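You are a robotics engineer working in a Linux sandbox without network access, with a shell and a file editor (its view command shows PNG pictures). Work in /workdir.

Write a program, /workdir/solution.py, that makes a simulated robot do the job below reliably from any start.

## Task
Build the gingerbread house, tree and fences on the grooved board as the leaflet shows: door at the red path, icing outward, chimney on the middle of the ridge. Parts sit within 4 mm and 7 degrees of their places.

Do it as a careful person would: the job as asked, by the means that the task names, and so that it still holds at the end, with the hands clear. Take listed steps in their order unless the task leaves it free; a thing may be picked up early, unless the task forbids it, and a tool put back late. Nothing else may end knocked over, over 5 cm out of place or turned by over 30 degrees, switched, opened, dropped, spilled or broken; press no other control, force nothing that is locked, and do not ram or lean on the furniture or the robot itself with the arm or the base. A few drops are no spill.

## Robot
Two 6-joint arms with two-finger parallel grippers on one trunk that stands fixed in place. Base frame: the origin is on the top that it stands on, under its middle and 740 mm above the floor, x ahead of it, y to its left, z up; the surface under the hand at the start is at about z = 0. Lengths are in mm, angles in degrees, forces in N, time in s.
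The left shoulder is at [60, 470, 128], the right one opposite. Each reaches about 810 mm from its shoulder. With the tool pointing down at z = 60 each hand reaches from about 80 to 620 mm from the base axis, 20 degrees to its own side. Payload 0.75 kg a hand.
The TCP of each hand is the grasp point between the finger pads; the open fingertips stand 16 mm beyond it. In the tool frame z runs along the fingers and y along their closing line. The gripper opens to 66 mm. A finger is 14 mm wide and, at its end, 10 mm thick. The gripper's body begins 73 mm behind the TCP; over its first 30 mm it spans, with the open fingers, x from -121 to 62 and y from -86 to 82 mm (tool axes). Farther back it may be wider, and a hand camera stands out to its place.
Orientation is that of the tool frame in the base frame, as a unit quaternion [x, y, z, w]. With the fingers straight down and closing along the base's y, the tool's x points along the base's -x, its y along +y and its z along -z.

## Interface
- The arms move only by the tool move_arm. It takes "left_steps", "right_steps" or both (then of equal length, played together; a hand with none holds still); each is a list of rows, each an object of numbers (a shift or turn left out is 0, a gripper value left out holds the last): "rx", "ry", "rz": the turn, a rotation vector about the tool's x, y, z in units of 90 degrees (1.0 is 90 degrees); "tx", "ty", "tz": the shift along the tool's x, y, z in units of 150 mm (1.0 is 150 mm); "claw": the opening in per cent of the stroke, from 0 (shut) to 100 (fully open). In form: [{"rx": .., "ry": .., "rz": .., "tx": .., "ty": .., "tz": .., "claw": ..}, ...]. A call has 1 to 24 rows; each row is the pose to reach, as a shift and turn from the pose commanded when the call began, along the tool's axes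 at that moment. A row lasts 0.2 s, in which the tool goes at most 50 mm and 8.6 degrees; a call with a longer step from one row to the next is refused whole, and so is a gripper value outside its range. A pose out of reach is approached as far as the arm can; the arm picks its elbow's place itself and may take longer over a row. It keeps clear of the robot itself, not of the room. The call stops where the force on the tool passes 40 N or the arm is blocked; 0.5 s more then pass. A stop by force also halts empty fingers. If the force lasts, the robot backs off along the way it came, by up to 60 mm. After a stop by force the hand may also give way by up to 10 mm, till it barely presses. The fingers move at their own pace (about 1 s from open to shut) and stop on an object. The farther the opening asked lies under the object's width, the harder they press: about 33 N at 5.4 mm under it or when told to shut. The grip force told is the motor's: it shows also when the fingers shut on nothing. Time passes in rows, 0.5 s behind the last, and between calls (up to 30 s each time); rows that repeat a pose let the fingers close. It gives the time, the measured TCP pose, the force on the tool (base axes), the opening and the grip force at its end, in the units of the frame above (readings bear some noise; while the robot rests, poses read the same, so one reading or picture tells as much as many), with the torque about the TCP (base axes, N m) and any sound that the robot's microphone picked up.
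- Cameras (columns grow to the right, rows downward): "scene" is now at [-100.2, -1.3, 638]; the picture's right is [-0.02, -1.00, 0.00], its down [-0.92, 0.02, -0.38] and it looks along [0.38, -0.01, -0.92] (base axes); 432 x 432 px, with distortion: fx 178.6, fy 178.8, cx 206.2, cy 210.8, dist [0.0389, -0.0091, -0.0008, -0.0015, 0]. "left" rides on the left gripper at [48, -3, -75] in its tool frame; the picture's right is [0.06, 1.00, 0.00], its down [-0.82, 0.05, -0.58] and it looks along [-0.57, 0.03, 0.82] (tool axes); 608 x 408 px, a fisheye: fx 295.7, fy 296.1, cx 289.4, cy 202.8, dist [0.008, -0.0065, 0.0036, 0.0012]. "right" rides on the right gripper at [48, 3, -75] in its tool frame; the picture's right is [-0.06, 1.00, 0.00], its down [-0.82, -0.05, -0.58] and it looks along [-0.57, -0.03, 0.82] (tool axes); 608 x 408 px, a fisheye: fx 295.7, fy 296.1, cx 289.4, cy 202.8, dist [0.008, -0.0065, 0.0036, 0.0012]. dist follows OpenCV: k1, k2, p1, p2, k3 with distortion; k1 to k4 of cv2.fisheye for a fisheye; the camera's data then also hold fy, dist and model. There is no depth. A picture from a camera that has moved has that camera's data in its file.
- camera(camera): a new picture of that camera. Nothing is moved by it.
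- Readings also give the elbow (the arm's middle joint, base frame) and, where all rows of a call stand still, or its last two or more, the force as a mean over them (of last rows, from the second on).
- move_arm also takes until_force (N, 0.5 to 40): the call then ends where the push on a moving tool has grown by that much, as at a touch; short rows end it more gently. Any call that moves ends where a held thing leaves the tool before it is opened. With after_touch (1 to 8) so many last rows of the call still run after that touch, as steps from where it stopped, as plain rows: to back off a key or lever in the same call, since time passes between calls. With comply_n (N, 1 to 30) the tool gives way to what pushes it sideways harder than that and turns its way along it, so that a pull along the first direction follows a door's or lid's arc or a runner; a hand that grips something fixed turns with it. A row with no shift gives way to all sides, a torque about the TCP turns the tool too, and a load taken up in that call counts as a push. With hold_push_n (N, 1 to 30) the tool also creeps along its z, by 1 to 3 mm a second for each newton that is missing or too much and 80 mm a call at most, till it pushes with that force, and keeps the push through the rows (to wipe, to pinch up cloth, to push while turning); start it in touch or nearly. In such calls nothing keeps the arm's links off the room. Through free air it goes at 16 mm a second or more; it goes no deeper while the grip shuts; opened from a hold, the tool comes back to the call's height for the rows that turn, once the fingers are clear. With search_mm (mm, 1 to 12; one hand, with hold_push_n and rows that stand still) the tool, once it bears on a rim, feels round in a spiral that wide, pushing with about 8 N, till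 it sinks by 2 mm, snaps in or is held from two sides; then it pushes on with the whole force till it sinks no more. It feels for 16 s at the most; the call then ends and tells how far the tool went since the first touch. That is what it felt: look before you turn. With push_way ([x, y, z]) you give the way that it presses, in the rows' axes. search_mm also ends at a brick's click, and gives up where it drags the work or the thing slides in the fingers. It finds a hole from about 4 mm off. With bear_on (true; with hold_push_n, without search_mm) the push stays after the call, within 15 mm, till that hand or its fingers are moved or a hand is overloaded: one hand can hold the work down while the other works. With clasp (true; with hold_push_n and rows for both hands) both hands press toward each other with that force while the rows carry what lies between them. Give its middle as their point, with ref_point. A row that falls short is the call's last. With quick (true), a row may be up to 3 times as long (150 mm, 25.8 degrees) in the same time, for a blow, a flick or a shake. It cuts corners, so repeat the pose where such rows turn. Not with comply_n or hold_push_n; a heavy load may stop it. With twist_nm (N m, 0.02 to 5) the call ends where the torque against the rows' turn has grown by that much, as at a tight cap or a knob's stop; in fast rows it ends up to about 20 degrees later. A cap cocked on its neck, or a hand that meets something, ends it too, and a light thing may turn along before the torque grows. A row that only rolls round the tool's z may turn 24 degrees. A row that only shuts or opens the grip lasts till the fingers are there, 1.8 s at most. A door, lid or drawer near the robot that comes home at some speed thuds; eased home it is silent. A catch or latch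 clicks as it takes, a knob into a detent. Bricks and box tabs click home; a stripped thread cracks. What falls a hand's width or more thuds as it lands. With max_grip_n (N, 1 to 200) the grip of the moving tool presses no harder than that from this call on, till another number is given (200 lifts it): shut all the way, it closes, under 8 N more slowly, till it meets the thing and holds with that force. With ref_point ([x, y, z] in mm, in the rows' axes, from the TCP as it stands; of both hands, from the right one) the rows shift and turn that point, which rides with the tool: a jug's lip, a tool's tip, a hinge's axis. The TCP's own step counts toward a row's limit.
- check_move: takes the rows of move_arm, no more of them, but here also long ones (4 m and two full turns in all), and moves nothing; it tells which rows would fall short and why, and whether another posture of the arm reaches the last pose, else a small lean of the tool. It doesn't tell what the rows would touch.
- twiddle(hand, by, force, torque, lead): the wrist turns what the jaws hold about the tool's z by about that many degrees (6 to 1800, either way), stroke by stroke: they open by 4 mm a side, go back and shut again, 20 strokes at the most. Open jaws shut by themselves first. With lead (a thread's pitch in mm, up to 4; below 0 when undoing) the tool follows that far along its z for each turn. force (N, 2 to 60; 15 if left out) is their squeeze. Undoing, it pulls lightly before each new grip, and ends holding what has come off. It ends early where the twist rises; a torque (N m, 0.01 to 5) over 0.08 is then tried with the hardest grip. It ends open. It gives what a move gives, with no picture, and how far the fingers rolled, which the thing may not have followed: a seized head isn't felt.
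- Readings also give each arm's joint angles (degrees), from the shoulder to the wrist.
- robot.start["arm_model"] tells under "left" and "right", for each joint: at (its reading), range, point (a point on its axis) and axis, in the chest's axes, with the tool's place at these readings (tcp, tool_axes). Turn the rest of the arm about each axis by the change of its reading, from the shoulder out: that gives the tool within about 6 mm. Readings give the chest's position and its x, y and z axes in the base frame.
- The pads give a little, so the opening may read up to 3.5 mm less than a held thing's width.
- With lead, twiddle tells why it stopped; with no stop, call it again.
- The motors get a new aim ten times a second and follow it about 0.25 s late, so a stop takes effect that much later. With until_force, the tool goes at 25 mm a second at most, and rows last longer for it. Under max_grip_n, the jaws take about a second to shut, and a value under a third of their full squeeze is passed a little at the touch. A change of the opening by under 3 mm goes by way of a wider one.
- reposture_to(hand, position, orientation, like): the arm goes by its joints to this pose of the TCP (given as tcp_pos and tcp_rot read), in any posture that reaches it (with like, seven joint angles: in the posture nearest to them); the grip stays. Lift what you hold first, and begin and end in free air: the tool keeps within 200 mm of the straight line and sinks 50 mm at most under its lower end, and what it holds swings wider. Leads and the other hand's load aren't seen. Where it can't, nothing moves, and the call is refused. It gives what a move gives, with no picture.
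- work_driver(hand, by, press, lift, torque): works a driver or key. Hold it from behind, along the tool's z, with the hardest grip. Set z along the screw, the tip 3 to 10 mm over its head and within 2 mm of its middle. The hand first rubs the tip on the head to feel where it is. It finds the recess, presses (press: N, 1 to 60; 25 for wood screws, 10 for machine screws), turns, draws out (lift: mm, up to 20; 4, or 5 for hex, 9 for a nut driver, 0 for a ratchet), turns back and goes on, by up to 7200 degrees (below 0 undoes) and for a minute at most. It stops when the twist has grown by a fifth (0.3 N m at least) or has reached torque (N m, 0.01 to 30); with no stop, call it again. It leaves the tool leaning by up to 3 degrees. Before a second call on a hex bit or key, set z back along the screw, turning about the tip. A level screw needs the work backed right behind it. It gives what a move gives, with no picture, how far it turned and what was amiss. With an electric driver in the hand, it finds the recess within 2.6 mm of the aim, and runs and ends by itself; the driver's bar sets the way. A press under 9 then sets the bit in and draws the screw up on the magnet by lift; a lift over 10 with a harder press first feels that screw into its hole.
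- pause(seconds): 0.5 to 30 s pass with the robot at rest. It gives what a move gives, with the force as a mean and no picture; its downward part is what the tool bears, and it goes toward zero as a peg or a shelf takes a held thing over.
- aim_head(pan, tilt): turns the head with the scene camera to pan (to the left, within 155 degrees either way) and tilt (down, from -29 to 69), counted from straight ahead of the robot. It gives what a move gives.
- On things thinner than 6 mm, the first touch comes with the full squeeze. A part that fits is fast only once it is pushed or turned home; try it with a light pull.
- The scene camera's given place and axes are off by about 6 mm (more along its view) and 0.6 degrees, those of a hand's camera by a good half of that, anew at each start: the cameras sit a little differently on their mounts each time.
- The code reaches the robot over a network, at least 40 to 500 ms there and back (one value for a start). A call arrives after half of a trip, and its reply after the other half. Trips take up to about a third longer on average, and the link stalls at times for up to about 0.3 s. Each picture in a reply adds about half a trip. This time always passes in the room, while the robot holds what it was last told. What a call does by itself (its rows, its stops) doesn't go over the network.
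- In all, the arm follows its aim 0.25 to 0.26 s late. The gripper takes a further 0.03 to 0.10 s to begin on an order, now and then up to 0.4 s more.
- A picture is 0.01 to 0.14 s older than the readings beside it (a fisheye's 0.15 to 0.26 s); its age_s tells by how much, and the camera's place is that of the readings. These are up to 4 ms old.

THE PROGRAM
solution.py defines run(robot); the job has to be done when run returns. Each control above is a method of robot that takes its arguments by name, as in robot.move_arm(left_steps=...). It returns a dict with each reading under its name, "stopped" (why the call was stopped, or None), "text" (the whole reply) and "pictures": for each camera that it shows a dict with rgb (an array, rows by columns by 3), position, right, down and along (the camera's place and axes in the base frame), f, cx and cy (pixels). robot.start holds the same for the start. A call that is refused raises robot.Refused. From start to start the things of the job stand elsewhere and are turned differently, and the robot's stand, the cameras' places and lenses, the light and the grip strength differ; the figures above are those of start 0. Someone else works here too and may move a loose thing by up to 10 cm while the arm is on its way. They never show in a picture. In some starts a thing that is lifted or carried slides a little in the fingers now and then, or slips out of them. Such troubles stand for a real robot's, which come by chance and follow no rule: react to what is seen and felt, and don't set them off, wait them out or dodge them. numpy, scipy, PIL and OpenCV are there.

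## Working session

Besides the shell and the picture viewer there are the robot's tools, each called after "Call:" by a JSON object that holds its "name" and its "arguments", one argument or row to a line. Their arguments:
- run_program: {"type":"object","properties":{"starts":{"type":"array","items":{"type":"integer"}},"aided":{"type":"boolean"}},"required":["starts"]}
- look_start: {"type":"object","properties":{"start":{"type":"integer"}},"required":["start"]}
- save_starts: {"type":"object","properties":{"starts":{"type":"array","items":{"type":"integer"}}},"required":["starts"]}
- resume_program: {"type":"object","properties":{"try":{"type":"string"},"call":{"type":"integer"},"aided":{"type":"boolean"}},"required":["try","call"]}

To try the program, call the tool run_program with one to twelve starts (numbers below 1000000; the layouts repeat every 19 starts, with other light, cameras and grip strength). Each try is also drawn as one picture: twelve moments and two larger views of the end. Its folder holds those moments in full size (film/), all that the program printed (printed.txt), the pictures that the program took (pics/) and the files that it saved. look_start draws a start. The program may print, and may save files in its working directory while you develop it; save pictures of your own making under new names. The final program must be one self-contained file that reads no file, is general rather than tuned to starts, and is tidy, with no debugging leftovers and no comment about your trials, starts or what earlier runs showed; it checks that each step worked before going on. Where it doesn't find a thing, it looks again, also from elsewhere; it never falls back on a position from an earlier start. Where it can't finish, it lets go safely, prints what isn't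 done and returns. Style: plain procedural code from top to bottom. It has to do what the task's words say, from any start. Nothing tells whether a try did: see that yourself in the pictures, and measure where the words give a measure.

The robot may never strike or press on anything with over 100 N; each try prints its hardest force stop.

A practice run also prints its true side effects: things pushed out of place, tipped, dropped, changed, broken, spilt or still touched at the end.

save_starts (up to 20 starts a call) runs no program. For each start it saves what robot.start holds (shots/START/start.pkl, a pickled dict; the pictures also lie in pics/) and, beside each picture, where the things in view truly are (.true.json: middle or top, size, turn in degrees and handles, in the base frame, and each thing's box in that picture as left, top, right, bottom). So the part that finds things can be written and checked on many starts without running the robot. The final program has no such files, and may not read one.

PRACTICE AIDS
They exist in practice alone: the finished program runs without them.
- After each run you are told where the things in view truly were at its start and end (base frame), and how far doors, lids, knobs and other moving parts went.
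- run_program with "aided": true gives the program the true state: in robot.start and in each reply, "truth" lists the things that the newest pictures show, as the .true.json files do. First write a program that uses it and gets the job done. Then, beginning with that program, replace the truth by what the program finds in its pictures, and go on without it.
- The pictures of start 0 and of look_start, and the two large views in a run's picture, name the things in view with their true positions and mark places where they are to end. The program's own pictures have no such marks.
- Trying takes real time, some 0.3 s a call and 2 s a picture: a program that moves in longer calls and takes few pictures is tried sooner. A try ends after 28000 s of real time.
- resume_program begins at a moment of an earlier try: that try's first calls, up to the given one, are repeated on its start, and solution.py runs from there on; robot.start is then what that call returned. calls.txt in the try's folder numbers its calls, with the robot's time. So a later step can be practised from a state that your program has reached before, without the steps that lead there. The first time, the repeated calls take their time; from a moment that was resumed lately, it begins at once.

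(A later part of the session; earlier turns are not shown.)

```bash
cd /workdir; for r in 017_42:first 016_51:second 017_41:first; do echo $r; awk -v p="place .* ${r#*:} wall" '$0~p && !/watch/ {f=1} f&&/let_go/ {exit} f' runs/$(echo ${r%:*} | sed s/_/_start/)/log.txt | grep -E 'settle|sink|fit#|mispl' | sed -E 's/ t[0-9]+ c[0-9]+\] +/] /; s/ +/ /g; s/OK x1 l\+r.*\|//; s/right\[[^]]*\]//; s/left\[[^]]*\]//; s/(left|right) (first|second) wall -> //' | cut -c1-110 | tail -n +3 | head -${N:-22}; done
```

```text
017_42:first
[164] settle 0.7 in 3
[166] fit#41  board spot[ 0.1 0. 0.5 -0.2 0.1 0. ]  grip[-0.1 0.1 0.3 -0.2 0.2 -0. ]
[170] settle 0.6 in 4
[172] sink True [ 0.5 -0.4 -6.5 -1. -1. -0. ] rocks 0
[174] settle 0.8 in 2
[176] fit#42  board spot[ 0.2 0.1 0.3 -0.2 -0. -0. ]  grip[ 0.4 0.1 0.6 -0.1 -0. -0. ]
[179] settle 0.5 in 3
[181] sink True [-0.2 -1.4 -6.6 -0.7 -0.8 0.1] rocks 0
[190] settle 2.6 in 9
[192] fit#43  board spot[-0.4 0.1 0.5 -0.2 0.1 0.1]  grip[-0. 0.1 0. -0.2 -0.2 0. ]
[201] settle 2.5 in 9
[207] sink False [-6.1 -1.3 -0.3 -1.1 -1.6 -0. ] rocks 2
[213] settle 1.9 in 6
[215] fit#44  board spot[ 0.2 -0.1 0.6 -0.2 -0.1 -0.1]  grip[ 0.7 -0. -0.3 -0.3 -1.8 0. ]
[224] settle 2.4 in 9
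[226] fit#45  board spot[-0.1 0.2 0.5 -0.3 0.1 0.1]  grip[ 0.2 -0.1 1.1 -0.3 -0.3 0.1]
[235] settle 2.5 in 9
[239] sink True [ -0.6 -0.8 -11.9 0.8 -2.1 -0.3] rocks 1
[243] sink True [-0.2 0.6 -1.5 0.2 -0. -0.1] rocks 0
[245] fit#46  board spot[ 0.3 -0.2 0.6 -0.1 -0.2 -0. ]  grip[-0.4 0.1 -0.8 0. 0.1 -0.1]
[245] misplacement first wall 1.3 mm 0.5 deg [ 0.9 -0.2 -0.9 0.4 -0.3 0. ]
016_51:second
[196] settle 1.4 in 1
[198] fit#45  board spot[-0.3 0.5 -0.3 0. -0. 0. ]  grip[-0.3 0.2 0. -0.1 0.1 -0.3]
[204] settle 0.3 in 6
[206] sink True [ 0.4 0.8 -9.5 1.5 -0.9 -0.2] rocks 0
[207] settle 1.3 in 1
[209] fit#46  board spot[-0. 0.2 -0.3 0. -0.1 -0. ]  grip[ 0.2 0.2 0.3 -0.7 -0.4 -0. ]
[212] settle 0.7 in 3
[217] sink True [-3.7 -0.7 -5. 0.7 -1. -0.4] rocks 2
[226] settle 1.5 in 9
[228] fit#47  board spot[-0.2 -0.1 0.1 0.1 -0. 0. ]  grip[-0.4 0.1 -0.3 -0.2 -2.5 -0. ]
[234] settle 1.7 in 6
[236] fit#48  board spot[ 0. -0.1 -0.2 0.1 -0. -0. ]  grip[-0.1 0. 0.1 -0.1 -0.1 -0. ]
[245] settle 1.7 in 9
[247] sink True [ 1.2 1.5 -7.6 2.3 -4.4 -0.4] rocks 0
[250] sink True [-0. 0.2 0.4 0.2 -0. -0.2] rocks 0
[252] fit#49  board spot[-0.7 0.4 0.2 0.1 0. -0. ]  grip[-0.2 -0. 0.9 -0. -0.3 0. ]
[252] misplacement second wall 1.9 mm 0.4 deg [ 0. -0.5 -1.8 0.2 -0.3 -0.2]
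017_41:first
[147] settle 2.3 in 1
[148] settle 0.7 in 1
[150] fit#36  board spot[-0.3 0.4 0.3 0.2 -0.3 0. ]  grip[-0.2 -0. -0.2 -0.1 -0.1 -0. ]
[151] settle 0.4 in 1
[153] sink True [ 1.2 -1.7 -9.7 -1.4 -0.8 0. ] rocks 0
[154] settle 0.4 in 1
[156] fit#37  board spot[-0.5 0.1 0.2 0.3 -0.2 0.1]  grip[ 0.2 0.1 0.7 -1. -0.2 0.2]
[158] settle 0.5 in 2
[160] sink True [-0.7 -1.6 -7.6 -1.3 -0.5 0.2] rocks 0
[169] settle 2.9 in 9
[171] fit#38  board spot[ 0.2 -0.1 0.4 0.2 -0. -0. ]  grip[-0.2 0.1 -0.1 -0.9 -0.5 0.1]
[180] settle 2.3 in 9
[182] sink True [-1.3 -1.9 -7.2 -1.3 -2.4 0.2] rocks 0
[190] sink False [-0.1 -1. 1.5 0. 0.3 0.1] rocks 3
[192] fit#39  board spot[-0.3 0.1 0.8 0.2 -0.1 -0.1]  grip[-0.4 -0.1 1.3 -0. 0. 0. ]
[192] misplacement first wall 3.5 mm 0.2 deg [-3. -1.2 -1.5 0. 0.2 0.1]
[195] fit#40  board spot[ 0.5 -0.3 0.4 0.1 -0.4 -0. ]  grip[ 0.5 0.1 -1.5 0.1 0.8 -0.1]
[198] settle 0.9 in 3
[200] fit#41  board spot[-0.2 0.3 0.5 0.2 -0.3 0. ]  grip[-0.1 -0.1 0.1 0.1 -0.1 0.1]
[203] settle 0.5 in 3
[205] sink True [ 0.1 -0. -9.2 -0.5 -0.9 0.1] rocks 0
[208] settle 1.1 in 3
```

```bash
cd /workdir; cat src/f_planning.py
```

```text
# ---------------------------------------------------------------- planning: room, ways and viewpoints

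ROOM = np.array([(-150, -610, 0), (660, 610, 900)], float)
LINK_RADIUS, ARM_GAP = 45.0, 9.0
BODY_POINTS = np.vstack([surface_points(prism(rectangle(a[0], b[0], a[1], b[1]), a[2], b[2], "white"), 9)
                         for a, b in BODY])
BODY_CORNERS = np.vstack([corners(box) for box in BODY])
# The camera's mast and the arms' feet, as balls.
FIXTURES = np.vstack([np.linspace((0, 0, 20, 55), (0, 0, 0, 55), 3), np.linspace((0, 0, 0, 32), (-225, 0, 660, 32), 90),
                      *(np.linspace((60, y, -10, 115), (60, y, 90, 70), 6) for y in (470, -470))])


DICE = dict(source=np.random.default_rng(0), spread=0.0)


def whim(count):
    """Random extra costs, so that what is tried after a trouble differs from what has failed."""
    return DICE["spread"] * DICE["source"].random(count)


def held_by(hand):
    return [name for name, n in WORLD.items() if n["shape"] and hand in lineage(WORLD, name)]


@functools.cache
def hand_points(opening):
    return np.vstack([BODY_POINTS, *finger_boxes(opening)])


def arm_cloud(arm, q, opening):
    """An arm as balls: rows of x, y, z and radius."""
    T, pivots, _ = chain(arm, q + bend(arm, q))
    hand = apply(T, hand_points(round(opening)))
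    links = np.vstack([np.linspace(pivots[a], pivots[b], 12) for a, b in ((1, 2), (2, 4))])
    return np.vstack([np.c_[hand, np.full(len(hand), 3.0)], np.c_[links, np.full(len(links), LINK_RADIUS)]])


def doubt(name):
    return WORLD[lineage(WORLD, name)[-1]].get("doubt", 0)


def thing_cloud(without=()):
    """The things as balls; what is known only roughly is made larger."""
    return np.vstack([FIXTURES] + [np.insert(apply(placed_at(WORLD, name), n["shape"]["points"]), 3, doubt(name), 1)
                                   for name, n in WORLD.items() if n["shape"] and name not in without])


def surroundings(arm):
    other = ARMS[arm["other"]]
    balls = arm_cloud(other, other["q"], other["opening"]) + (0, 0, 0, ARM_GAP)
    return np.vstack([thing_cloud(held_by(arm["hand"])), balls])


def hand_room(T, opening, cloud):
    """The gap between a hand at T and the balls of the cloud, the table and the room's bounds."""
    near = cloud[length(cloud[:, :3] - apply(T, (-20, 0, -90))) < 200 + cloud[:, 3]]
    tips = corners(((-6.5, -opening / 2 - 8, 16), (6.5, opening / 2 + 8, 16)))
    outer = apply(T, np.vstack([BODY_CORNERS, tips]))
    return min((hand_distance(apply(inv(T), near[:, :3]), opening) - near[:, 3]).min(initial=65),
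               (outer - ROOM[0]).min(), (ROOM[1] - outer).min())


def link_room(pivots, cloud):
    upper = pivots[2] - pivots[1]
    crook = pivots[2] - UPPER_ARM[0] * unit(cross(cross(upper, pivots[4] - pivots[2]), upper))
    gaps = [pivots[4, 2] - LINK_RADIUS, (np.array([crook, pivots[2]]) - ROOM[0]).min() - 25,
            (ROOM[1] - np.array([crook, pivots[2]])).min() - 25]
    for a, b in ((0.35 * pivots[1] + 0.65 * pivots[2], pivots[2]), (pivots[2], pivots[4])):
        along = ((cloud[:, :3] - a) @ (b - a) / length(b - a) ** 2).clip(0, 1)
        gaps.append((length(cloud[:, :3] - a - along[:, None] * (b - a)) - cloud[:, 3]).min() - LINK_RADIUS)
    return min(gaps)


def arm_room(arm, q, opening, cloud):
    """The gap between the arm, with what it holds, and the cloud."""
    T, pivots, _ = chain(arm, q + bend(arm, q))
    gaps = [hand_room(T, opening, cloud), link_room(pivots, cloud)]
    for name in held_by(arm["hand"]):
        at, box = T @ inv(WORLD[arm["hand"]]["T"]) @ placed_at(WORLD, name), WORLD[name]["shape"]["box"]
        gaps += [(box_distance(box, apply(inv(at), cloud[:, :3])) - cloud[:, 3]).min(), apply(at, corners(box))[:, 2].min()]
    return min(gaps)


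def sweep(arm, a, b):
    """About how far any part of the hand or its load goes between two postures."""
    poses = [chain(arm, q)[0] for q in np.linspace(a, b, 3)]
    return sum(np.dot(gap(A, B), (1, 2.2)) for A, B in zip(poses, poses[1:])) + abs(a - b).max()


def detours(arm, start, goal, at_random):
    """Postures that a way may lead through: back from its ends, over its line, toward the shoulder, and anywhere."""
    for end, back in itertools.product((start, goal), (50, 110)):
        yield joints_for(arm, true_tool(arm, end) @ shift(z=-back))
    for share, rise, pull in itertools.product((0, 0.25, 0.5, 0.75, 1), (0, 30, 70, 120, 180), (0, 70, 160)):
        T = true_tool(arm, start + (goal - start) * share)
        if rise or pull:
            yield joints_for(arm, shift(*pull * unit((arm["shoulder"] - T[:3, 3]) * (1, 1, 0)) + (0, 0, rise)) @ T)
    for share in np.linspace(0, 1, 60 * at_random):
        yield start + (goal - start) * share + DICE["source"].normal(0, 15, 6)


def find_way(arm, goal, margin):
    """Postures that lead to the goal through free air, or None; near the ends the margin may be as small as there."""
    cloud, start, opening = surroundings(arm), arm["q"], arm["opening"]
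    ends = [(q, min(arm_room(arm, q, opening, cloud), margin) - 2.5) for q in (start, goal)]

    def spare(q):
        need = min([margin] + [room + 0.15 * sweep(arm, q, end) for end, room in ends])
        return arm_room(arm, q, opening, cloud) - need

    def passable(a, b):
        done, total = 0, sweep(arm, a, b) + 1e-6
        while done < total:
            room = spare(a + (b - a) * done / total)
            if room < 0:
                return False
            done += max(7, 1.5 * room)
        return True

    if ends[1][1] < -ARM_GAP:
        return None
    if passable(start, goal):
        return [goal]
    postures = [start, goal] + [q for q in detours(arm, start, goal, margin < 15) if leeway(q) > 0 and spare(q) > 0]
    costs = length((np.array(postures)[:, None] - postures) * (1, 1, 1, 0.7, 0.7, 0.3)) + 15
    costs[0, 1], checked = 0, set()
    for _ in range(400):
        before, way = dijkstra(costs, indices=0, return_predecessors=True)[1], [1]
        if before[1] < 0:
            break
        while way[0]:
            way.insert(0, before[way[0]])
        for a, b in zip(way, way[1:]):
            if (a, b) not in checked and not passable(postures[a], postures[b]):
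                costs[a, b] = costs[b, a] = 0
                break
            checked.add((a, b))
        else:
            return [postures[i] for i in way[1:]]
    return None


def travel(arm, goal, opening=None):
    """Goes to a posture through free air, with the fingers at their narrower; the other arm makes way if it can."""
    other, margin = ARMS[arm["other"]], 22 if len(arm["sightings"]) > 1 else 50
    if opening and opening < arm["opening"] - 2:
        set_opening(arm, opening)
    way = find_way(arm, goal, margin) or find_way(arm, goal, margin / 2)
    if not way and not held_by(other["hand"]):
        for q in find_way(other, rest_posture(other), 15) or []:
            glide(other, q)
        way = find_way(arm, goal, margin / 2)
    if not way:
        raise Trouble(f"there is no free way for the {arm['hand']} arm")
    for q in way:
        glide(arm, q)
    if opening and opening > arm["opening"] + 2:
        set_opening(arm, opening)


def go_to_rest(arm):
    if abs(arm["q"] - rest_posture(arm)).max() > 8:
        travel(arm, rest_posture(arm))


def arm_boxes(arm, q, opening):
    """The corners of boxes that enclose an arm, in the base frame."""
    T, pivots, _ = chain(arm, q + bend(arm, q))
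    boxes = [apply(T, box) for box in finger_boxes(opening) + [corners(box) for box in BODY]]
    balls = np.vstack([np.linspace(pivots[a], pivots[b], 7) for a, b in ((1, 2), (2, 4))])
    return boxes + [ball + corners(((-36,) * 3, (36,) * 3)) for ball in balls]


# Camera poses around a point: turn, height, distance, roll, and how far the point lies off the picture's middle.
STANDS = np.array(list(itertools.product(range(0, 360, 15), (22, 34, 46, 60, 78, 100), (190, 235, 290, 360),
                                         (-80, -40, 0, 40, 80), (8, 22))), float)
STAND_POSES = np.array([turn(z=a) @ turn(y=-b) @ shift(x=d) @ turn(y=-90) @ turn(z=-90 + r) @ turn(x=-off)
                        for a, b, d, r, off in STANDS])


def blank_view(arm, camera, opening, boxes):
    """What would be hidden in a picture from that place."""
    view = dict(pic=arm["lens"], range=lens_range(arm["lens"]))
    hide_boxes(view, finger_boxes(opening), inv(camera_mount(arm)), 7)
    hide_boxes(view, boxes, inv(camera), 5)
    return view


def viewpoints(arm, nodes, tracked, other, cloud, boxes, cost, count, margin=35):
    """Postures, best first, from which the arm's camera would see the tracked things, each with the error left.

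    cost(postures, stands, cameras) ranks the places; of each direction the best free one is tried.
    """
    name = tracked[0]
    cameras = shift(*apply(placed_at(nodes, name), nodes[name]["shape"]["box"].mean(0))) @ STAND_POSES
    postures = solve(arm, cameras @ inv(camera_mount(arm))) - arm["errors"][:6]
    costs = np.where(leeway(postures) > 4, cost(postures, STANDS, cameras) + 4 * whim(len(STANDS)), np.inf)
    found, tries = [], {}
    for i in np.argsort(costs)[:np.isfinite(costs).sum()]:
        direction = tuple(STANDS[i, :2])
        tries[direction] = tries.get(direction, 0) + 1
        if len(found) < count and tries[direction] < 7 and arm_room(arm, postures[i], STROKE, cloud) > margin:
            tries[direction] = 7
            scene = dict(nodes, eye=node(cameras[i], sigma=None if other == "eye" else HAND_SIGMA))
            error = foreseen_error(scene, blank_view(arm, cameras[i], STROKE, boxes), "eye", tracked, other)
            found.append((error, costs[i], postures[i]))
    return sorted(found, key=lambda item: item[0] + 0.08 * item[1])


# ---------------------------------------------------------------- planning: grasps and hand-overs
# A grasp is the tool's pose in the part's frame, the width that it closes on, and a cost.

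PAD = np.array(list(itertools.product((-5, 0, 5), (0,), (14, 8, 2.5, -4))), float)
FLIPS = (np.eye(4), turn(z=180))
PLAY, LEAST_PLAY, DRAW_BACK = 19.0, 8.0, 38.0


def edge_grasps(shape):
    """Grasps over a plate's edge, leaning in the plate's plane."""
    slab, grasps, depths = shape["prisms"][0], [], np.arange(-110, 60, 2.0)
    middle = shape["points"][:, 2].mean()
    for tilt, across in itertools.product((0, 10, -10, 20, -20, 30, -30, 45, -45, 60, -60, 75, -75, 90, -90, 120, -120),
                                          range(-70, 71, 10)):
        line = shift(z=middle) @ turn(y=tilt) @ DOWN @ shift(x=across)
        pads = apply(line, PAD + np.outer(depths, (0, 0, 1))[:, None]).reshape(-1, 3)
        cover = inside_outline(slab, pads[:, [0, 2]]).reshape(len(depths), -1).mean(1)
        first = np.argmax(cover > 0.7)
        for k in (first, first + 3, first + 7):
            if k < len(depths) and cover[k] > 0.7:
                T = line @ shift(z=depths[k])
                cost = 2 * (1 - cover[k]) + abs(apply(T, (0, 0, 8))[0]) / 40
                grasps += [dict(T=T @ flip, width=THICK, cost=cost) for flip in FLIPS]
    return grasps


def knob_grasps():
    """Grasps of a roof's knob with the fingertips; the hand's camera should face the icing."""
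    knob = shift(0, -THICK / 2 - KNOB_HEIGHT / 2 - 3.5, KNOB_AT)
    return [dict(T=knob @ turn(y=roll) @ turn(x=lean) @ turn(z=90) @ DOWN @ FLIPS[flip] @ shift(z=-8),
                 width=2 * KNOB_RADIUS, cost=flip + ((lean - 30) / 25) ** 2 + (roll / 35) ** 2)
            for lean in (20, 25, 30, 35, 45, 60, 75, 90) for roll in (0, 15, -15, 30, -30, 45, -45) for flip in (0, 1)]


def block_grasps():
    """Grasps of the chimney, across its depth or its width."""
    return [dict(T=shift(z=height) @ turn(z=side) @ turn(y=tilt) @ DOWN @ flip @ shift(z=-back), width=width,
                 cost=side / 300 + back / 15 + abs(height - 38) / 20)
            for side, width in ((0, 23.6), (90, 38.0)) for tilt in range(-100, 101, 10) for flip in FLIPS
            for height in (24, 32, 38) for back in (2, 7, 10, 12)]


@functools.cache
def make_grasps(name):
    shape = MODELS[name]
    grasps = block_grasps() if name == "chimney" else edge_grasps(shape)
    if name == "roof":
        grasps = knob_grasps() + [dict(grasp, cost=grasp["cost"] + 5) for grasp in grasps]
    return grasps


def grasp_room(T, opening, cloud, need=2.5):
    """The room round a hand at T and drawn back from there; a thinned cloud rules most places out."""
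    room = hand_room(T, opening, cloud[::11])
    for back in (0, DRAW_BACK):
        room = min(room, hand_room(T @ shift(z=-back), opening, cloud)) if room > need else room
    return room


def station(name, grasps, T, lift, play):
    """A place where a part is taken or left, with what each grasp costs each arm there in reach."""
    tools, own = T @ np.array([grasp["T"] for grasp in grasps]), apply(T, WORLD[name]["shape"]["points"])
    cloud = np.vstack([thing_cloud([name]), np.c_[own, np.zeros(len(own))]])
    reach, least = {}, np.array([grasp.get("least", 3) for grasp in grasps])
    for hand, arm in ARMS.items():
        spare = np.min([leeway(solve(arm, U) - arm["errors"][:6])
                        for U in (tools, tools @ shift(z=-DRAW_BACK), shift(z=lift) @ tools)], 0)
        reach[hand] = np.where(spare > least, 2 * np.exp(-spare.clip(0) / 5) + 1.5 * (1 + tools[:, 2, 2]), np.inf)
    return dict(tools=tools, openings=[grasp["width"] + play for grasp in grasps], cloud=cloud, reach=reach, least=least,
                near=cloud[length(cloud[:, :3] - T[:3, 3]) < 330])


def crowding(place, hand, i):
    """What a grasp costs at a station for lack of room."""
    need = 0.8 * place["least"][i]
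    room = grasp_room(place["tools"][i], place["openings"][i], place["near"], need)
    if room < need or link_room(chain(ARMS[hand], solve(ARMS[hand], place["tools"][i]))[1], place["cloud"][::3]) < 10:
        return np.inf
    return 3 * np.exp(-room / 4)


def cheapest(hand, costs, places, most):
    """The (cost, number) of the best grasps that suit an arm at all these stations."""
    costs, found = costs + sum(place["reach"][hand] for place in places), []
    for i in np.argsort(costs)[:np.isfinite(costs).sum()]:
        cost, limit = costs[i], found[-1][0] if len(found) == most else np.inf
        for place in places:
            cost += crowding(place, hand, i) if cost < limit else 0
        if cost < limit:
            found = sorted(found + [(cost, i)])[:most]
    return found


MEETINGS = np.array([shift(x, y, z) @ turn(z=yaw) @ turn(x=lean) @ turn(y=tilt)
                     for x, y, z in itertools.product((230, 310), (-90, 0, 90), (260, 330))
                     for yaw in range(0, 360, 30) for lean in (0, 40, -40) for tilt in range(-90, 91, 15)])


def hands_apart(given, taken):
    """The gap between two hands that hold the same part."""
    points = apply(inv(given["T"]) @ taken["T"], hand_points(round(taken["width"] + PLAY))[::3])
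    return min(hand_distance(points, given["width"] + play).min() for play in (0, PLAY))


def meeting(name, giver, given, taker, taken):
    """A pose of the part in the air at which one hand can take it from the other, or None."""
    box = WORLD[name]["shape"]["box"]
    poses, cloud = MEETINGS @ shift(*-box.mean(0)), thing_cloud([name])[::3]
    postures = [solve(arm, poses @ grasp["T"] @ shift(z=-back)) - arm["errors"][:6]
                for arm, grasp in ((giver, given), (taker, taken)) for back in (0, DRAW_BACK)]
    spare = np.min([leeway(q) for q in postures], 0)
    scores = np.where(spare > 5, spare.clip(None, 18) + 15 * poses[:, 2, 2] + 8 * whim(len(poses)), -np.inf)
    for i in np.argsort(-scores)[:min(40, np.isfinite(scores).sum())]:
        pivots = chain(taker, postures[2][i])[1]
        if (min(hand_room(poses[i] @ grasp["T"], STROKE, cloud) for grasp in (given, taken)) > 35
                and (box_distance(box, apply(inv(poses[i]), cloud[:, :3])) - cloud[:, 3]).min() > 35
                and link_room(chain(giver, postures[0][i])[1], cloud) > 30
                and link_room(pivots, np.vstack([cloud, arm_cloud(giver, postures[0][i], STROKE)])) > 30):
            return poses[i]
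    return None


def plan_relay(name, grasps, givers, takers, least):
    """The best hand-over from one of the givers to one of the takers, each a (cost, hand, grasp's number, goal)."""
    knuckles = np.array([apply(grasp["T"], (0, 0, -35)) for grasp in grasps])
    pairs = [(0.3 * a[0] + b[0], length(knuckles[a[2]] - knuckles[b[2]]), a, b)
             for a in givers for b in takers if a[1] != b[1]]
    rated = [(cost + 2 + 6 * np.exp(-apart / 10), a, b)
             for cost, _, a, b in sorted(pairs, key=lambda pair: pair[0] - min(pair[1], 110) / 15)[:1000]
             for apart in [hands_apart(grasps[a[2]], grasps[b[2]])] if apart > least]
    for cost, (_, giver, i, _), (_, taker, j, goal) in sorted(rated)[:15]:
        place = meeting(name, ARMS[giver], grasps[i], ARMS[taker], grasps[j])
        if place is not None:
            return [dict(cost=cost, hand=giver, grasp=grasps[i], taken=grasps[j], meeting=place)]
    return []


def plan_carry(name, grasps, goals, lift, holding=None):
    """The hand and grasp that bring a part on: to a goal, or else to a meeting where the other hand takes it.

    `holding` is the hand and the grasp that hold it already, if any.
    """
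    grasps = grasps + ([holding[1]] if holding else [])
    costs, least = np.array([grasp["cost"] for grasp in grasps]) + whim(len(grasps)), 6 if holding else 11
    sources = [] if holding else [station(name, grasps, placed_at(WORLD, name), 30, PLAY)]
    firsts = {holding[0]: np.r_[np.full(len(grasps) - 1, np.inf), 0]} if holding else dict.fromkeys(HANDS, costs)
    targets = list(enumerate(station(name, grasps, goal, lift, LEAST_PLAY) for goal in goals))
    plans = [dict(cost=cost, hand=hand, grasp=grasps[i], goal=k) for hand, first in firsts.items()
             for k, target in targets for cost, i in cheapest(hand, first, [target] + sources, 1)]
    if not holding and min([plan["cost"] for plan in plans], default=np.inf) > 6 or not plans:
        givers = [(cost, hand, i, None) for hand, first in firsts.items() for cost, i in cheapest(hand, first, sources, 400)]
        takers = [(cost, hand, j, k) for hand in HANDS for k, target in targets
                  for cost, j in cheapest(hand, costs, [target], 50)]
        sideways = [(costs[j], hand, j, None) for hand in HANDS for j, grasp in enumerate(grasps) if grasp["T"][2, 2] > -0.1]
        plans += plan_relay(name, grasps, givers, takers, least)
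        plans = plans or takers and plan_relay(name, grasps, sorted(givers)[:20], sideways, least)
    if not plans:
        raise Trouble(f"no grasp brings the {name} to its place")
    return min(plans, key=lambda plan: plan["cost"])
```

```bash
cd /workdir; cat src/c_vision.py; cat dev/ed.py
```

```text
# ---------------------------------------------------------------- fitting models to pictures

FAR = 1e4
DARK = np.log(32)  # an edge whose inner side is darker need not show


def ramp(x, low, high):
    return np.clip((x - low) / (high - low), 0, 1)


def colour_ratios(rgb):
    logs = np.log(cv2.GaussianBlur(rgb, (0, 0), 0.6) + 6)
    return logs[..., 0] - logs[..., 1], logs[..., 1] - logs[..., 2]


def colour_cast(pic):
    """The tint of a camera, taken from the bright and nearly grey pixels."""
    rgb = pic["rgb"].astype(np.float32)
    a, b = colour_ratios(rgb)
    grey = (rgb.mean(2) > np.percentile(rgb.mean(2), 75)) & (abs(a) < 0.25) & (abs(b) < 0.25)
    return np.median(a[grey]), np.median(b[grey])


def lens_range(pic):
    """How far each pixel sees: nowhere in the dark corners of a fisheye's picture."""
    v, u = np.ogrid[:len(pic["rgb"]), :len(pic["rgb"][0])]
    dark = (np.hypot(u - pic["cx"], v - pic["cy"]) > 1.1 * pic["f"]) & (pic["model"] == "fisheye")
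    return np.where(dark, 0, FAR).astype(np.float32)


def make_view(pic, tint):
    """A picture with, for each colour of the models, a map of how well each pixel fits it."""
    rgb = pic["rgb"].astype(np.float32)
    a, b = colour_ratios(rgb)
    a, b = a - tint[0], b - tint[1]
    value = rgb.mean(2)
    warm, off = 0.64 * a + 0.77 * b, 0.77 * a - 0.64 * b
    brown = ramp(-abs(off + 0.03), -0.28, -0.18) * ramp(value, 14, 22)
    grey = ramp(-np.hypot(a, b), -0.26, -0.16)
    maps = dict(ginger=brown * ramp(warm, 0.55, 0.67), wood=brown * ramp(warm, 0.17, 0.3) * ramp(-warm, -0.67, -0.55),
                green=ramp(-a, 0.25, 0.42) * ramp(b + 0.45 * a, 0.07, 0.16) * ramp(value, 14, 22),
                red=ramp(off, 0.28, 0.45) * ramp(a, 0.4, 0.55), grey=grey, light=np.log(value + 6))
    return dict(pic=pic, rgb=rgb, maps=maps, range=lens_range(pic))


def hide_boxes(view, boxes, to_camera, margin):
    """Cuts the pixels' range short where parts of an arm stand in the way."""
    cover = np.full_like(view["range"], FAR)
    clouds = [apply(to_camera, ((box[:, None] + box[None]) / 2).reshape(-1, 3)) for box in boxes]
    for X in sorted(clouds, key=lambda X: -length(X).min()):
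        if X[:, 2].max() > 0:
            outline = cv2.convexHull(project(view["pic"], X[X[:, 2] > 0]).round().astype(np.int32))
            cv2.fillConvexPoly(cover, outline, max(length(X).min() - 6, 0))
    brush = cv2.getStructuringElement(cv2.MORPH_ELLIPSE, (2 * margin + 1,) * 2)
    view["range"] = np.minimum(view["range"], cv2.erode(cover, brush))


def in_sight(view, uv, distance, border=6):
    rows, columns = view["range"].shape
    u, v = uv[..., 0].round().astype(int), uv[..., 1].round().astype(int)
    within = (u >= border) & (u < columns - border) & (v >= border) & (v < rows - border)
    return within & (view["range"][v.clip(0, rows - 1), u.clip(0, columns - 1)] > distance)


def lookup(image, uv):
    return cv2.remap(image, uv[..., 0].astype(np.float32), uv[..., 1].astype(np.float32), cv2.INTER_LINEAR,
                     borderMode=cv2.BORDER_REPLICATE)


def visible_edges(view, camera, shape, T, things):
    """The edge samples of one thing that should show in a view, with their pixels and outward normals."""
    pic, edges, to_camera = view["pic"], shape["edges"], inv(camera) @ T
    sight = unit(inv(to_camera)[:3, 3] - edges[:, :3])
    face, side, kind = (sight * edges[:, 6:9]).sum(1), (sight * edges[:, 9:12]).sum(1), edges[:, 12].astype(int)
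    flat = kind >= KINDS.index("red")
    top_rim = (kind == KINDS.index("white")) & (edges[:, 8] > 0.9) & ((side < 0) | (side > 0.2))
    marks = flat & (kind != KINDS.index("white"))
    chosen = np.where(flat, (face > 0.15) & (top_rim | marks), face * side < 0)
    edges, kind, flat = edges[chosen], kind[chosen], flat[chosen]
    X = apply(to_camera, edges[:, :3])
    uv = project(pic, X)
    way = project(pic, apply(to_camera, edges[:, :3] + edges[:, 3:6])) - uv
    normal = unit(way[:, ::-1] * (1, -1))
    outward = edges[:, 9:12] + edges[:, 6:9] * ~flat[:, None]
    outward[flat, 2] = 0
    normal *= np.sign(((project(pic, apply(to_camera, edges[:, :3] + 0.2 * outward)) - uv) * normal).sum(1))[:, None]
    ok = (X[:, 2] > 10) & in_sight(view, uv, length(X)) & (length(way) * length(X) > 90)
    edges, kind, flat, X, uv, normal = (v[ok] for v in (edges, kind, flat, X, uv, normal))
    probes = np.vstack([pixel_rays(pic, uv + normal * s) for s in (-2.5, -0.7, 1, 3.5)]) @ camera[:3, :3].T
    depth, colour = (v.reshape(4, -1) for v in first_hits(things, camera[:3, 3], probes))
    distance = length(X)
    bare = (colour[:2] == KINDS.index("white")).all(0) & np.isin(colour[2:], (-1, KINDS.index("white"))).all(0)
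    beyond = np.where(colour[2:] == KINDS.index("iced"), KINDS.index("ginger"), colour[2:])
    alone = (colour[:2] == kind).all(0) & (beyond != kind).all(0) & (depth[1:] > distance - 6).all(0)
    ok = np.where(flat, bare | ((kind == KINDS.index("white")) & (colour[:2] == kind).all(0)
                                & (depth[2:] > distance).all(0)), alone)
    return dict(P=edges[ok, :3], kind=kind[ok], uv=uv[ok], normal=normal[ok], distance=distance[ok])


def find_edges(view, seen, reach):
    """Searches along each sample's normal; gives the offsets in pixels, NaN where no such edge is near."""
    steps = np.arange(-reach - 3, reach + 3.1, 0.5)
    uv = seen["uv"][:, None] + seen["normal"][:, None] * steps[:, None]
    maps, kind = view["maps"], seen["kind"]
    score = np.zeros((len(uv), len(steps) - 12))
    for k in np.unique(kind):
        m, name = kind == k, KINDS[k]
        if name in maps:
            fit = lookup(maps[name], uv[m])
            score[m] = (fit[:, 1:-11] + fit[:, 4:-8] - fit[:, 8:-4] - fit[:, 11:-1]) / 2
        else:
            light, grey = lookup(maps["light"], uv[m]), lookup(maps["grey"], uv[m])
            drop = light[:, 4:-8] - light[:, 8:-4]
            if name in ("white", "icing"):
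                score[m] = np.minimum(drop, 0.5) * 5 * grey[:, 1:-11] * ramp(light[:, 2:-10], 4.3, 4.6)
            elif name == "groove" or reach < 2:
                score[m] = drop * 3 * grey[:, 1:-11] * grey[:, 11:-1]
    clear = in_sight(view, uv, seen["distance"][:, None], 2)
    score *= clear[:, 1:-11] & clear[:, 11:-1]
    best = (score * (1 - 0.4 * (steps[6:-6] / reach) ** 2)).argmax(1)
    found = score[np.arange(len(uv)), best] > 0.45
    fine = np.arange(-2.5, 2.6, 0.25)
    uv = seen["uv"][:, None] + seen["normal"][:, None] * (steps[best + 6][:, None] + fine)[..., None]
    colours = np.stack([map_coordinates(view["rgb"][..., c], [uv[..., 1], uv[..., 0]], order=1) for c in range(3)], -1)
    contrast = colours[:, 0] - colours[:, -1]
    profile = (colours * unit(contrast)[:, None]).sum(2)
    slope = profile[:, :-4] - profile[:, 4:]
    weight = np.maximum(slope - 0.6 * slope.max(1, keepdims=True), 0)
    offset = steps[best + 6] + (weight * fine[2:-2]).sum(1) / (weight.sum(1) + 1e-9)
    found &= (np.linalg.norm(contrast, axis=1) > 10) & (abs(offset) < reach + 0.3)
    return np.where(found, offset, np.nan)


def node(T, parent=None, shape=None, sigma=None):
    """A pose relative to its parent; sigma tells how far it may be off along and about its own axes."""
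    return dict(T=T, parent=parent, shape=shape, sigma=sigma)


def placed_at(nodes, name):
    n = nodes[name]
    return n["T"] if n["parent"] is None else placed_at(nodes, n["parent"]) @ n["T"]


def lineage(nodes, name):
    return [] if name is None else [name] + lineage(nodes, nodes[name]["parent"])


def solids(nodes):
    return [(n["shape"], placed_at(nodes, name)) for name, n in nodes.items() if n["shape"]]


def link_slopes(nodes, free, points, ways, name, other):
    """How far points of one node move along `ways`, against another node, when the free poses change."""
    J = np.zeros((len(points), 6 * len(free)))
    for sign, start in ((1, name), (-1, other)):
        for link in set(lineage(nodes, start)) & set(free):
            T, i = placed_at(nodes, link), 6 * free.index(link)
            J[:, i:i + 6] += sign * np.c_[ways @ T[:3, :3], np.radians(cross(points - T[:3, 3], ways) @ T[:3, :3])]
    return J


def edge_slopes(nodes, free, view, camera, name, seen):
    """Pixels of edge samples, and how far they move along their normals when the free poses change."""
    C, points = placed_at(nodes, camera), apply(placed_at(nodes, name), seen["P"])
    X = apply(inv(C), points)
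    uv = project(view["pic"], X)
    ways = np.stack([((project(view["pic"], X + 0.05 * e) - uv) * seen["normal"]).sum(1) for e in np.eye(3)], 1)
    return uv, link_slopes(nodes, free, points, ways @ C[:3, :3].T / 0.05, name, camera)


def loose_links(nodes, names):
    """The nodes that may move under the named ones, and the weights of their present poses."""
    free = sorted({link for name in names for link in lineage(nodes, name) if nodes[link]["sigma"] is not None})
    return free, np.concatenate([1 / np.array(nodes[name]["sigma"], float) ** 2 for name in free])


def fit(given, views, tracked, reaches):
    """A copy of the nodes, moved till the tracked things' edges lie on those in the views ({camera node: view}).

    Each tracked node is also told how many of its samples should show and how many do.
    """
    nodes = {name: dict(n) for name, n in given.items()}
    free, stiffness = loose_links(nodes, [*tracked, *views])
    for reach in reaches:
        things, matches = solids(nodes), []
        for name in tracked:
            nodes[name].update(shown=0, matched=0)
            for camera, view in views.items():
                seen = visible_edges(view, placed_at(nodes, camera), nodes[name]["shape"], placed_at(nodes, name), things)
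                if len(seen["P"]):
                    offset = find_edges(view, seen, reach)
                    lit = lookup(view["maps"]["light"], (seen["uv"] - 1.5 * seen["normal"])[None])[0] > DARK
                    faint = (seen["kind"] == KINDS.index("icing")) | ~lit
                    nodes[name]["shown"] += ((seen["kind"] != KINDS.index("chamfer")) & ~(faint & np.isnan(offset))).sum()
                    seen["target"] = seen["uv"] + seen["normal"] * offset[:, None]
                    seen = {key: value[np.isfinite(offset)] for key, value in seen.items()}
                    matches.append((view, camera, name, seen))
        for scale in np.geomspace(reach, max(0.5, reach / 5), 4):
            data = np.zeros((len(stiffness),) * 2)
            pull = -stiffness * np.concatenate([untwist(inv(given[name]["T"]) @ nodes[name]["T"]) for name in free])
            for view, camera, name, seen in matches:
                uv, J = edge_slopes(nodes, free, view, camera, name, seen)
                seen["miss"] = ((seen["target"] - uv) * seen["normal"]).sum(1)
                weight = 1 / (1 + (seen["miss"] / scale) ** 2) ** 2 / max(1, scale) ** 2
                data += (J * weight[:, None]).T @ J
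                pull += J.T @ (weight * seen["miss"])
            for name, step in zip(free, np.linalg.solve(data + np.diag(stiffness), pull).reshape(-1, 6)):
                nodes[name]["T"] = nodes[name]["T"] @ twist(step)
    for _, _, name, seen in matches:
        nodes[name]["matched"] += ((abs(seen["miss"]) < 1) & (seen["kind"] != KINDS.index("chamfer"))).sum()
    for i, name in enumerate(free):
        nodes[name]["information"] = data[6 * i:6 * i + 6, 6 * i:6 * i + 6]
    return nodes


def foreseen_error(nodes, view, camera, tracked, other):
    """By how many mm the first tracked thing's place against another node would be in doubt after such a view."""
    free, stiffness = loose_links(nodes, [*tracked, camera])
    data, things, count = np.diag(stiffness), solids(nodes), []
    for name in tracked:
        seen = visible_edges(view, placed_at(nodes, camera), nodes[name]["shape"], placed_at(nodes, name), things)
        J = edge_slopes(nodes, free, view, camera, name, seen)[1]
        data += J.T @ J
        count.append(len(J))
    points = np.repeat(apply(placed_at(nodes, tracked[0]), corners(nodes[tracked[0]]["shape"]["box"])), 3, 0)
    J = link_slopes(nodes, free, points, np.tile(np.eye(3), (8, 1)), tracked[0], other)
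    return np.sqrt(np.trace(J @ np.linalg.solve(data, J.T)) / 8) + 15 / (count[0] + 1)


# ---------------------------------------------------------------- searching for things by their colours

TABLE = np.array([(40, -600, -1), (720, 600, 300)], float)


def table_points(eye, rays, z=0.0):
    return eye + rays * ((z - eye[2]) / np.minimum(rays[:, 2], -1e-3))[:, None]


def hunt_leaflet(view, camera):
    """The pose at which the leaflet's pictures lie on dark spots with blank paper beside them, and how well they do."""
    light = cv2.GaussianBlur(view["maps"]["light"], (0, 0), 1.5)
    points = apply(PAGE, np.insert(PICTURES[:, None] + [(0, 0), (-52, 8), (52, 8)], 2, 0, 2))

    def best_of(*ranges):
        tries = np.array(list(itertools.product(*ranges)))
        X = np.einsum("nij,pkj->npki", Rotation.from_euler("z", tries[:, 2:], degrees=True).as_matrix(), points)
        uv = project(view["pic"], apply(inv(camera), X + (tries * (1, 1, 0))[:, None, None]))
        shade = map_coordinates(light, [uv[..., 1], uv[..., 0]], order=0)
        contrast = shade[..., 1:].min(2) - shade[..., 0]
        scores = np.where(in_sight(view, uv, FAR / 2).all(2), np.minimum(contrast, 0.15 + 0.1 * contrast), 0).mean(1)
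        return tries[scores.argmax()], scores.max()

    rough = best_of(range(300, 760, 12), range(-600, 600, 12), range(-135, -40, 6))[0]
    (x, y, angle), score = best_of(*(middle + np.arange(-5, 6) * step for middle, step in zip(rough, (2, 2, 1))))
    return shift(x, y) @ turn(z=angle), score


def colour_evidence(view, camera, things, height):
    """For each pixel: its ray, how well it fits each colour, and the depth and fit of what is known to be there."""
    eye, size, fits = camera[:3, 3], view["range"].shape, {k: image.ravel() for k, image in view["maps"].items()}
    uv = np.stack(np.meshgrid(*map(np.arange, size[::-1])), -1).reshape(-1, 2)
    rays = pixel_rays(view["pic"], uv) @ camera[:3, :3].T
    depth, colour = first_hits(things, eye, rays, True)
    usable = (box_distance(TABLE, table_points(eye, rays, 2 * height)) == 0) | (colour >= 0)
    usable &= (view["range"].ravel() == FAR) & (fits["light"] > 3)
    grey, bright = fits["grey"], ramp(fits["light"] - np.percentile(fits["light"][usable & (colour < 0)], 40), 0.15, 0.3)
    fits.update(cloth=(1 - grey) * (1 - np.max([fits[k] for k in ("ginger", "green", "wood", "red")], 0)),
                ginger=np.maximum(fits["ginger"], 0.6 * fits["wood"]), wood=np.maximum(fits["wood"], 0.7 * fits["ginger"]),
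                white=grey * bright, icing=grey * bright, plain=grey * (1 - bright) + 0.2 * (1 - grey))
    fits["iced"] = np.maximum(fits["ginger"], fits["icing"])
    fits = np.array([fits.get(k, fits["plain"]) for k in KINDS]) * usable
    return dict(uv=uv, rays=rays, eye=eye, fits=fits, depth=depth, known=fits[colour, np.arange(len(uv))])


def blobs(view, evidence, kind, height):
    """Middles, at that height, and areas of the patches of a colour that no known thing explains; largest first."""
    places = table_points(evidence["eye"], evidence["rays"], height)
    mask = (evidence["fits"][KINDS.index(kind)] - evidence["known"] > 0.45) & (box_distance(TABLE, places) == 0)
    mask &= length(places - evidence["eye"]) < evidence["depth"] + 40
    mask = cv2.morphologyEx(mask.reshape(view["range"].shape).astype(np.uint8), cv2.MORPH_OPEN, np.ones((2, 2)))
    count, labels = cv2.connectedComponents(cv2.dilate(mask, np.ones((5, 5))))
    labels, area = (labels * mask).ravel(), (length(places - evidence["eye"]) / view["pic"]["f"]) ** 2
    if view["pic"]["model"] != "fisheye":
        area *= np.cos(np.arctan(length(evidence["uv"] - (view["pic"]["cx"], view["pic"]["cy"])) / view["pic"]["f"])) ** 3
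    sizes = np.bincount(labels, area, count)
    return [(np.average(places[labels == i], 0, area[labels == i]), sizes[i]) for i in np.argsort(-sizes) if i]


def hunt(view, camera, pieces, stances, kind, known):
    """Likely poses of a group of (model, pose) pieces on the table, best first, by drawing it over the picture.

    Tried are all turns of each stance, about each unexplained patch of the group's colour `kind`.
    """
    points = np.vstack([apply(T @ pr["at"], corners((pr["low"], pr["high"]))) for shape, T in pieces
                        for pr in shape["prisms"] + shape["paint"] if pr["colour"] == kind])
    middle = (points.min(0) + points.max(0)) / 2
    radius = max(length(apply(T, shape["points"]) - middle).max() for shape, T in pieces)
    least = 0.03 * np.prod(np.sort(np.ptp(points, axis=0))[1:])
    height, eye, found = apply(stances[0], middle)[2], camera[:3, 3], []
    evidence = colour_evidence(view, camera, known, height)
    for place, area in blobs(view, evidence, kind, height)[:4]:
        near = np.flatnonzero(length(cross(evidence["rays"], place - eye)) < 1.25 * radius + 15)
        near = near[(evidence["uv"][near] % max(1, int((len(near) / 1800) ** 0.5)) == 0).all(1)]

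        def pose_of(stance, guess):
            return shift(*guess[:2]) @ turn(z=guess[2]) @ shift(*-apply(stance, middle)[:2]) @ stance

        def gain(stance, guess):
            T = pose_of(stance, guess)
            depth, colour = first_hits([(shape, T @ at) for shape, at in pieces], eye, evidence["rays"][near], True)
            front = depth < evidence["depth"][near]
            weights = np.where(np.isin(colour, (KINDS.index("red"), KINDS.index("green"))), 3, 1) * front
            return (weights * (evidence["fits"][colour, near] - evidence["known"][near])).mean()

        for stance in stances if area > least else ():
            x, y, _ = table_points(eye, unit(place - eye)[None], apply(stance, middle)[2])[0]
            guesses = [np.array([x, y, angle]) for angle in range(0, 360, 15)]
            for guess in sorted(guesses, key=lambda g: -gain(stance, g))[:3]:
                best, step = gain(stance, guess), np.array([radius / 5, radius / 5, 8])
                while step[2] > 0.9:
                    tries = guess + np.vstack([np.diag(step), -np.diag(step)])
                    gains = [gain(stance, g) for g in tries]
                    if max(gains) > best:
                        best, guess = max(gains), tries[np.argmax(gains)]
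                    else:
                        step /= 2
                found.append((best, pose_of(stance, guess)))
    found.sort(key=lambda pair: -pair[0])
    return [(score, T) for i, (score, T) in enumerate(found) if all(max(gap(T, U)) > 8 for _, U in found[:i])]
def rep(p,*pairs):
    p='/workdir/'+p; s=open(p).read()
    for a,b in zip(pairs[::2],pairs[1::2]):
        assert s.count(a)==1,(p,s.count(a),a[:70]); s=s.replace(a,b)
    open(p,'w').write(s)
def cut(p,a,b,new):
    p='/workdir/'+p; s=open(p).read(); i=s.index(a); j=s.index(b,i+1) if b else len(s)
    open(p,'w').write(s[:i]+new+s[j:])
```

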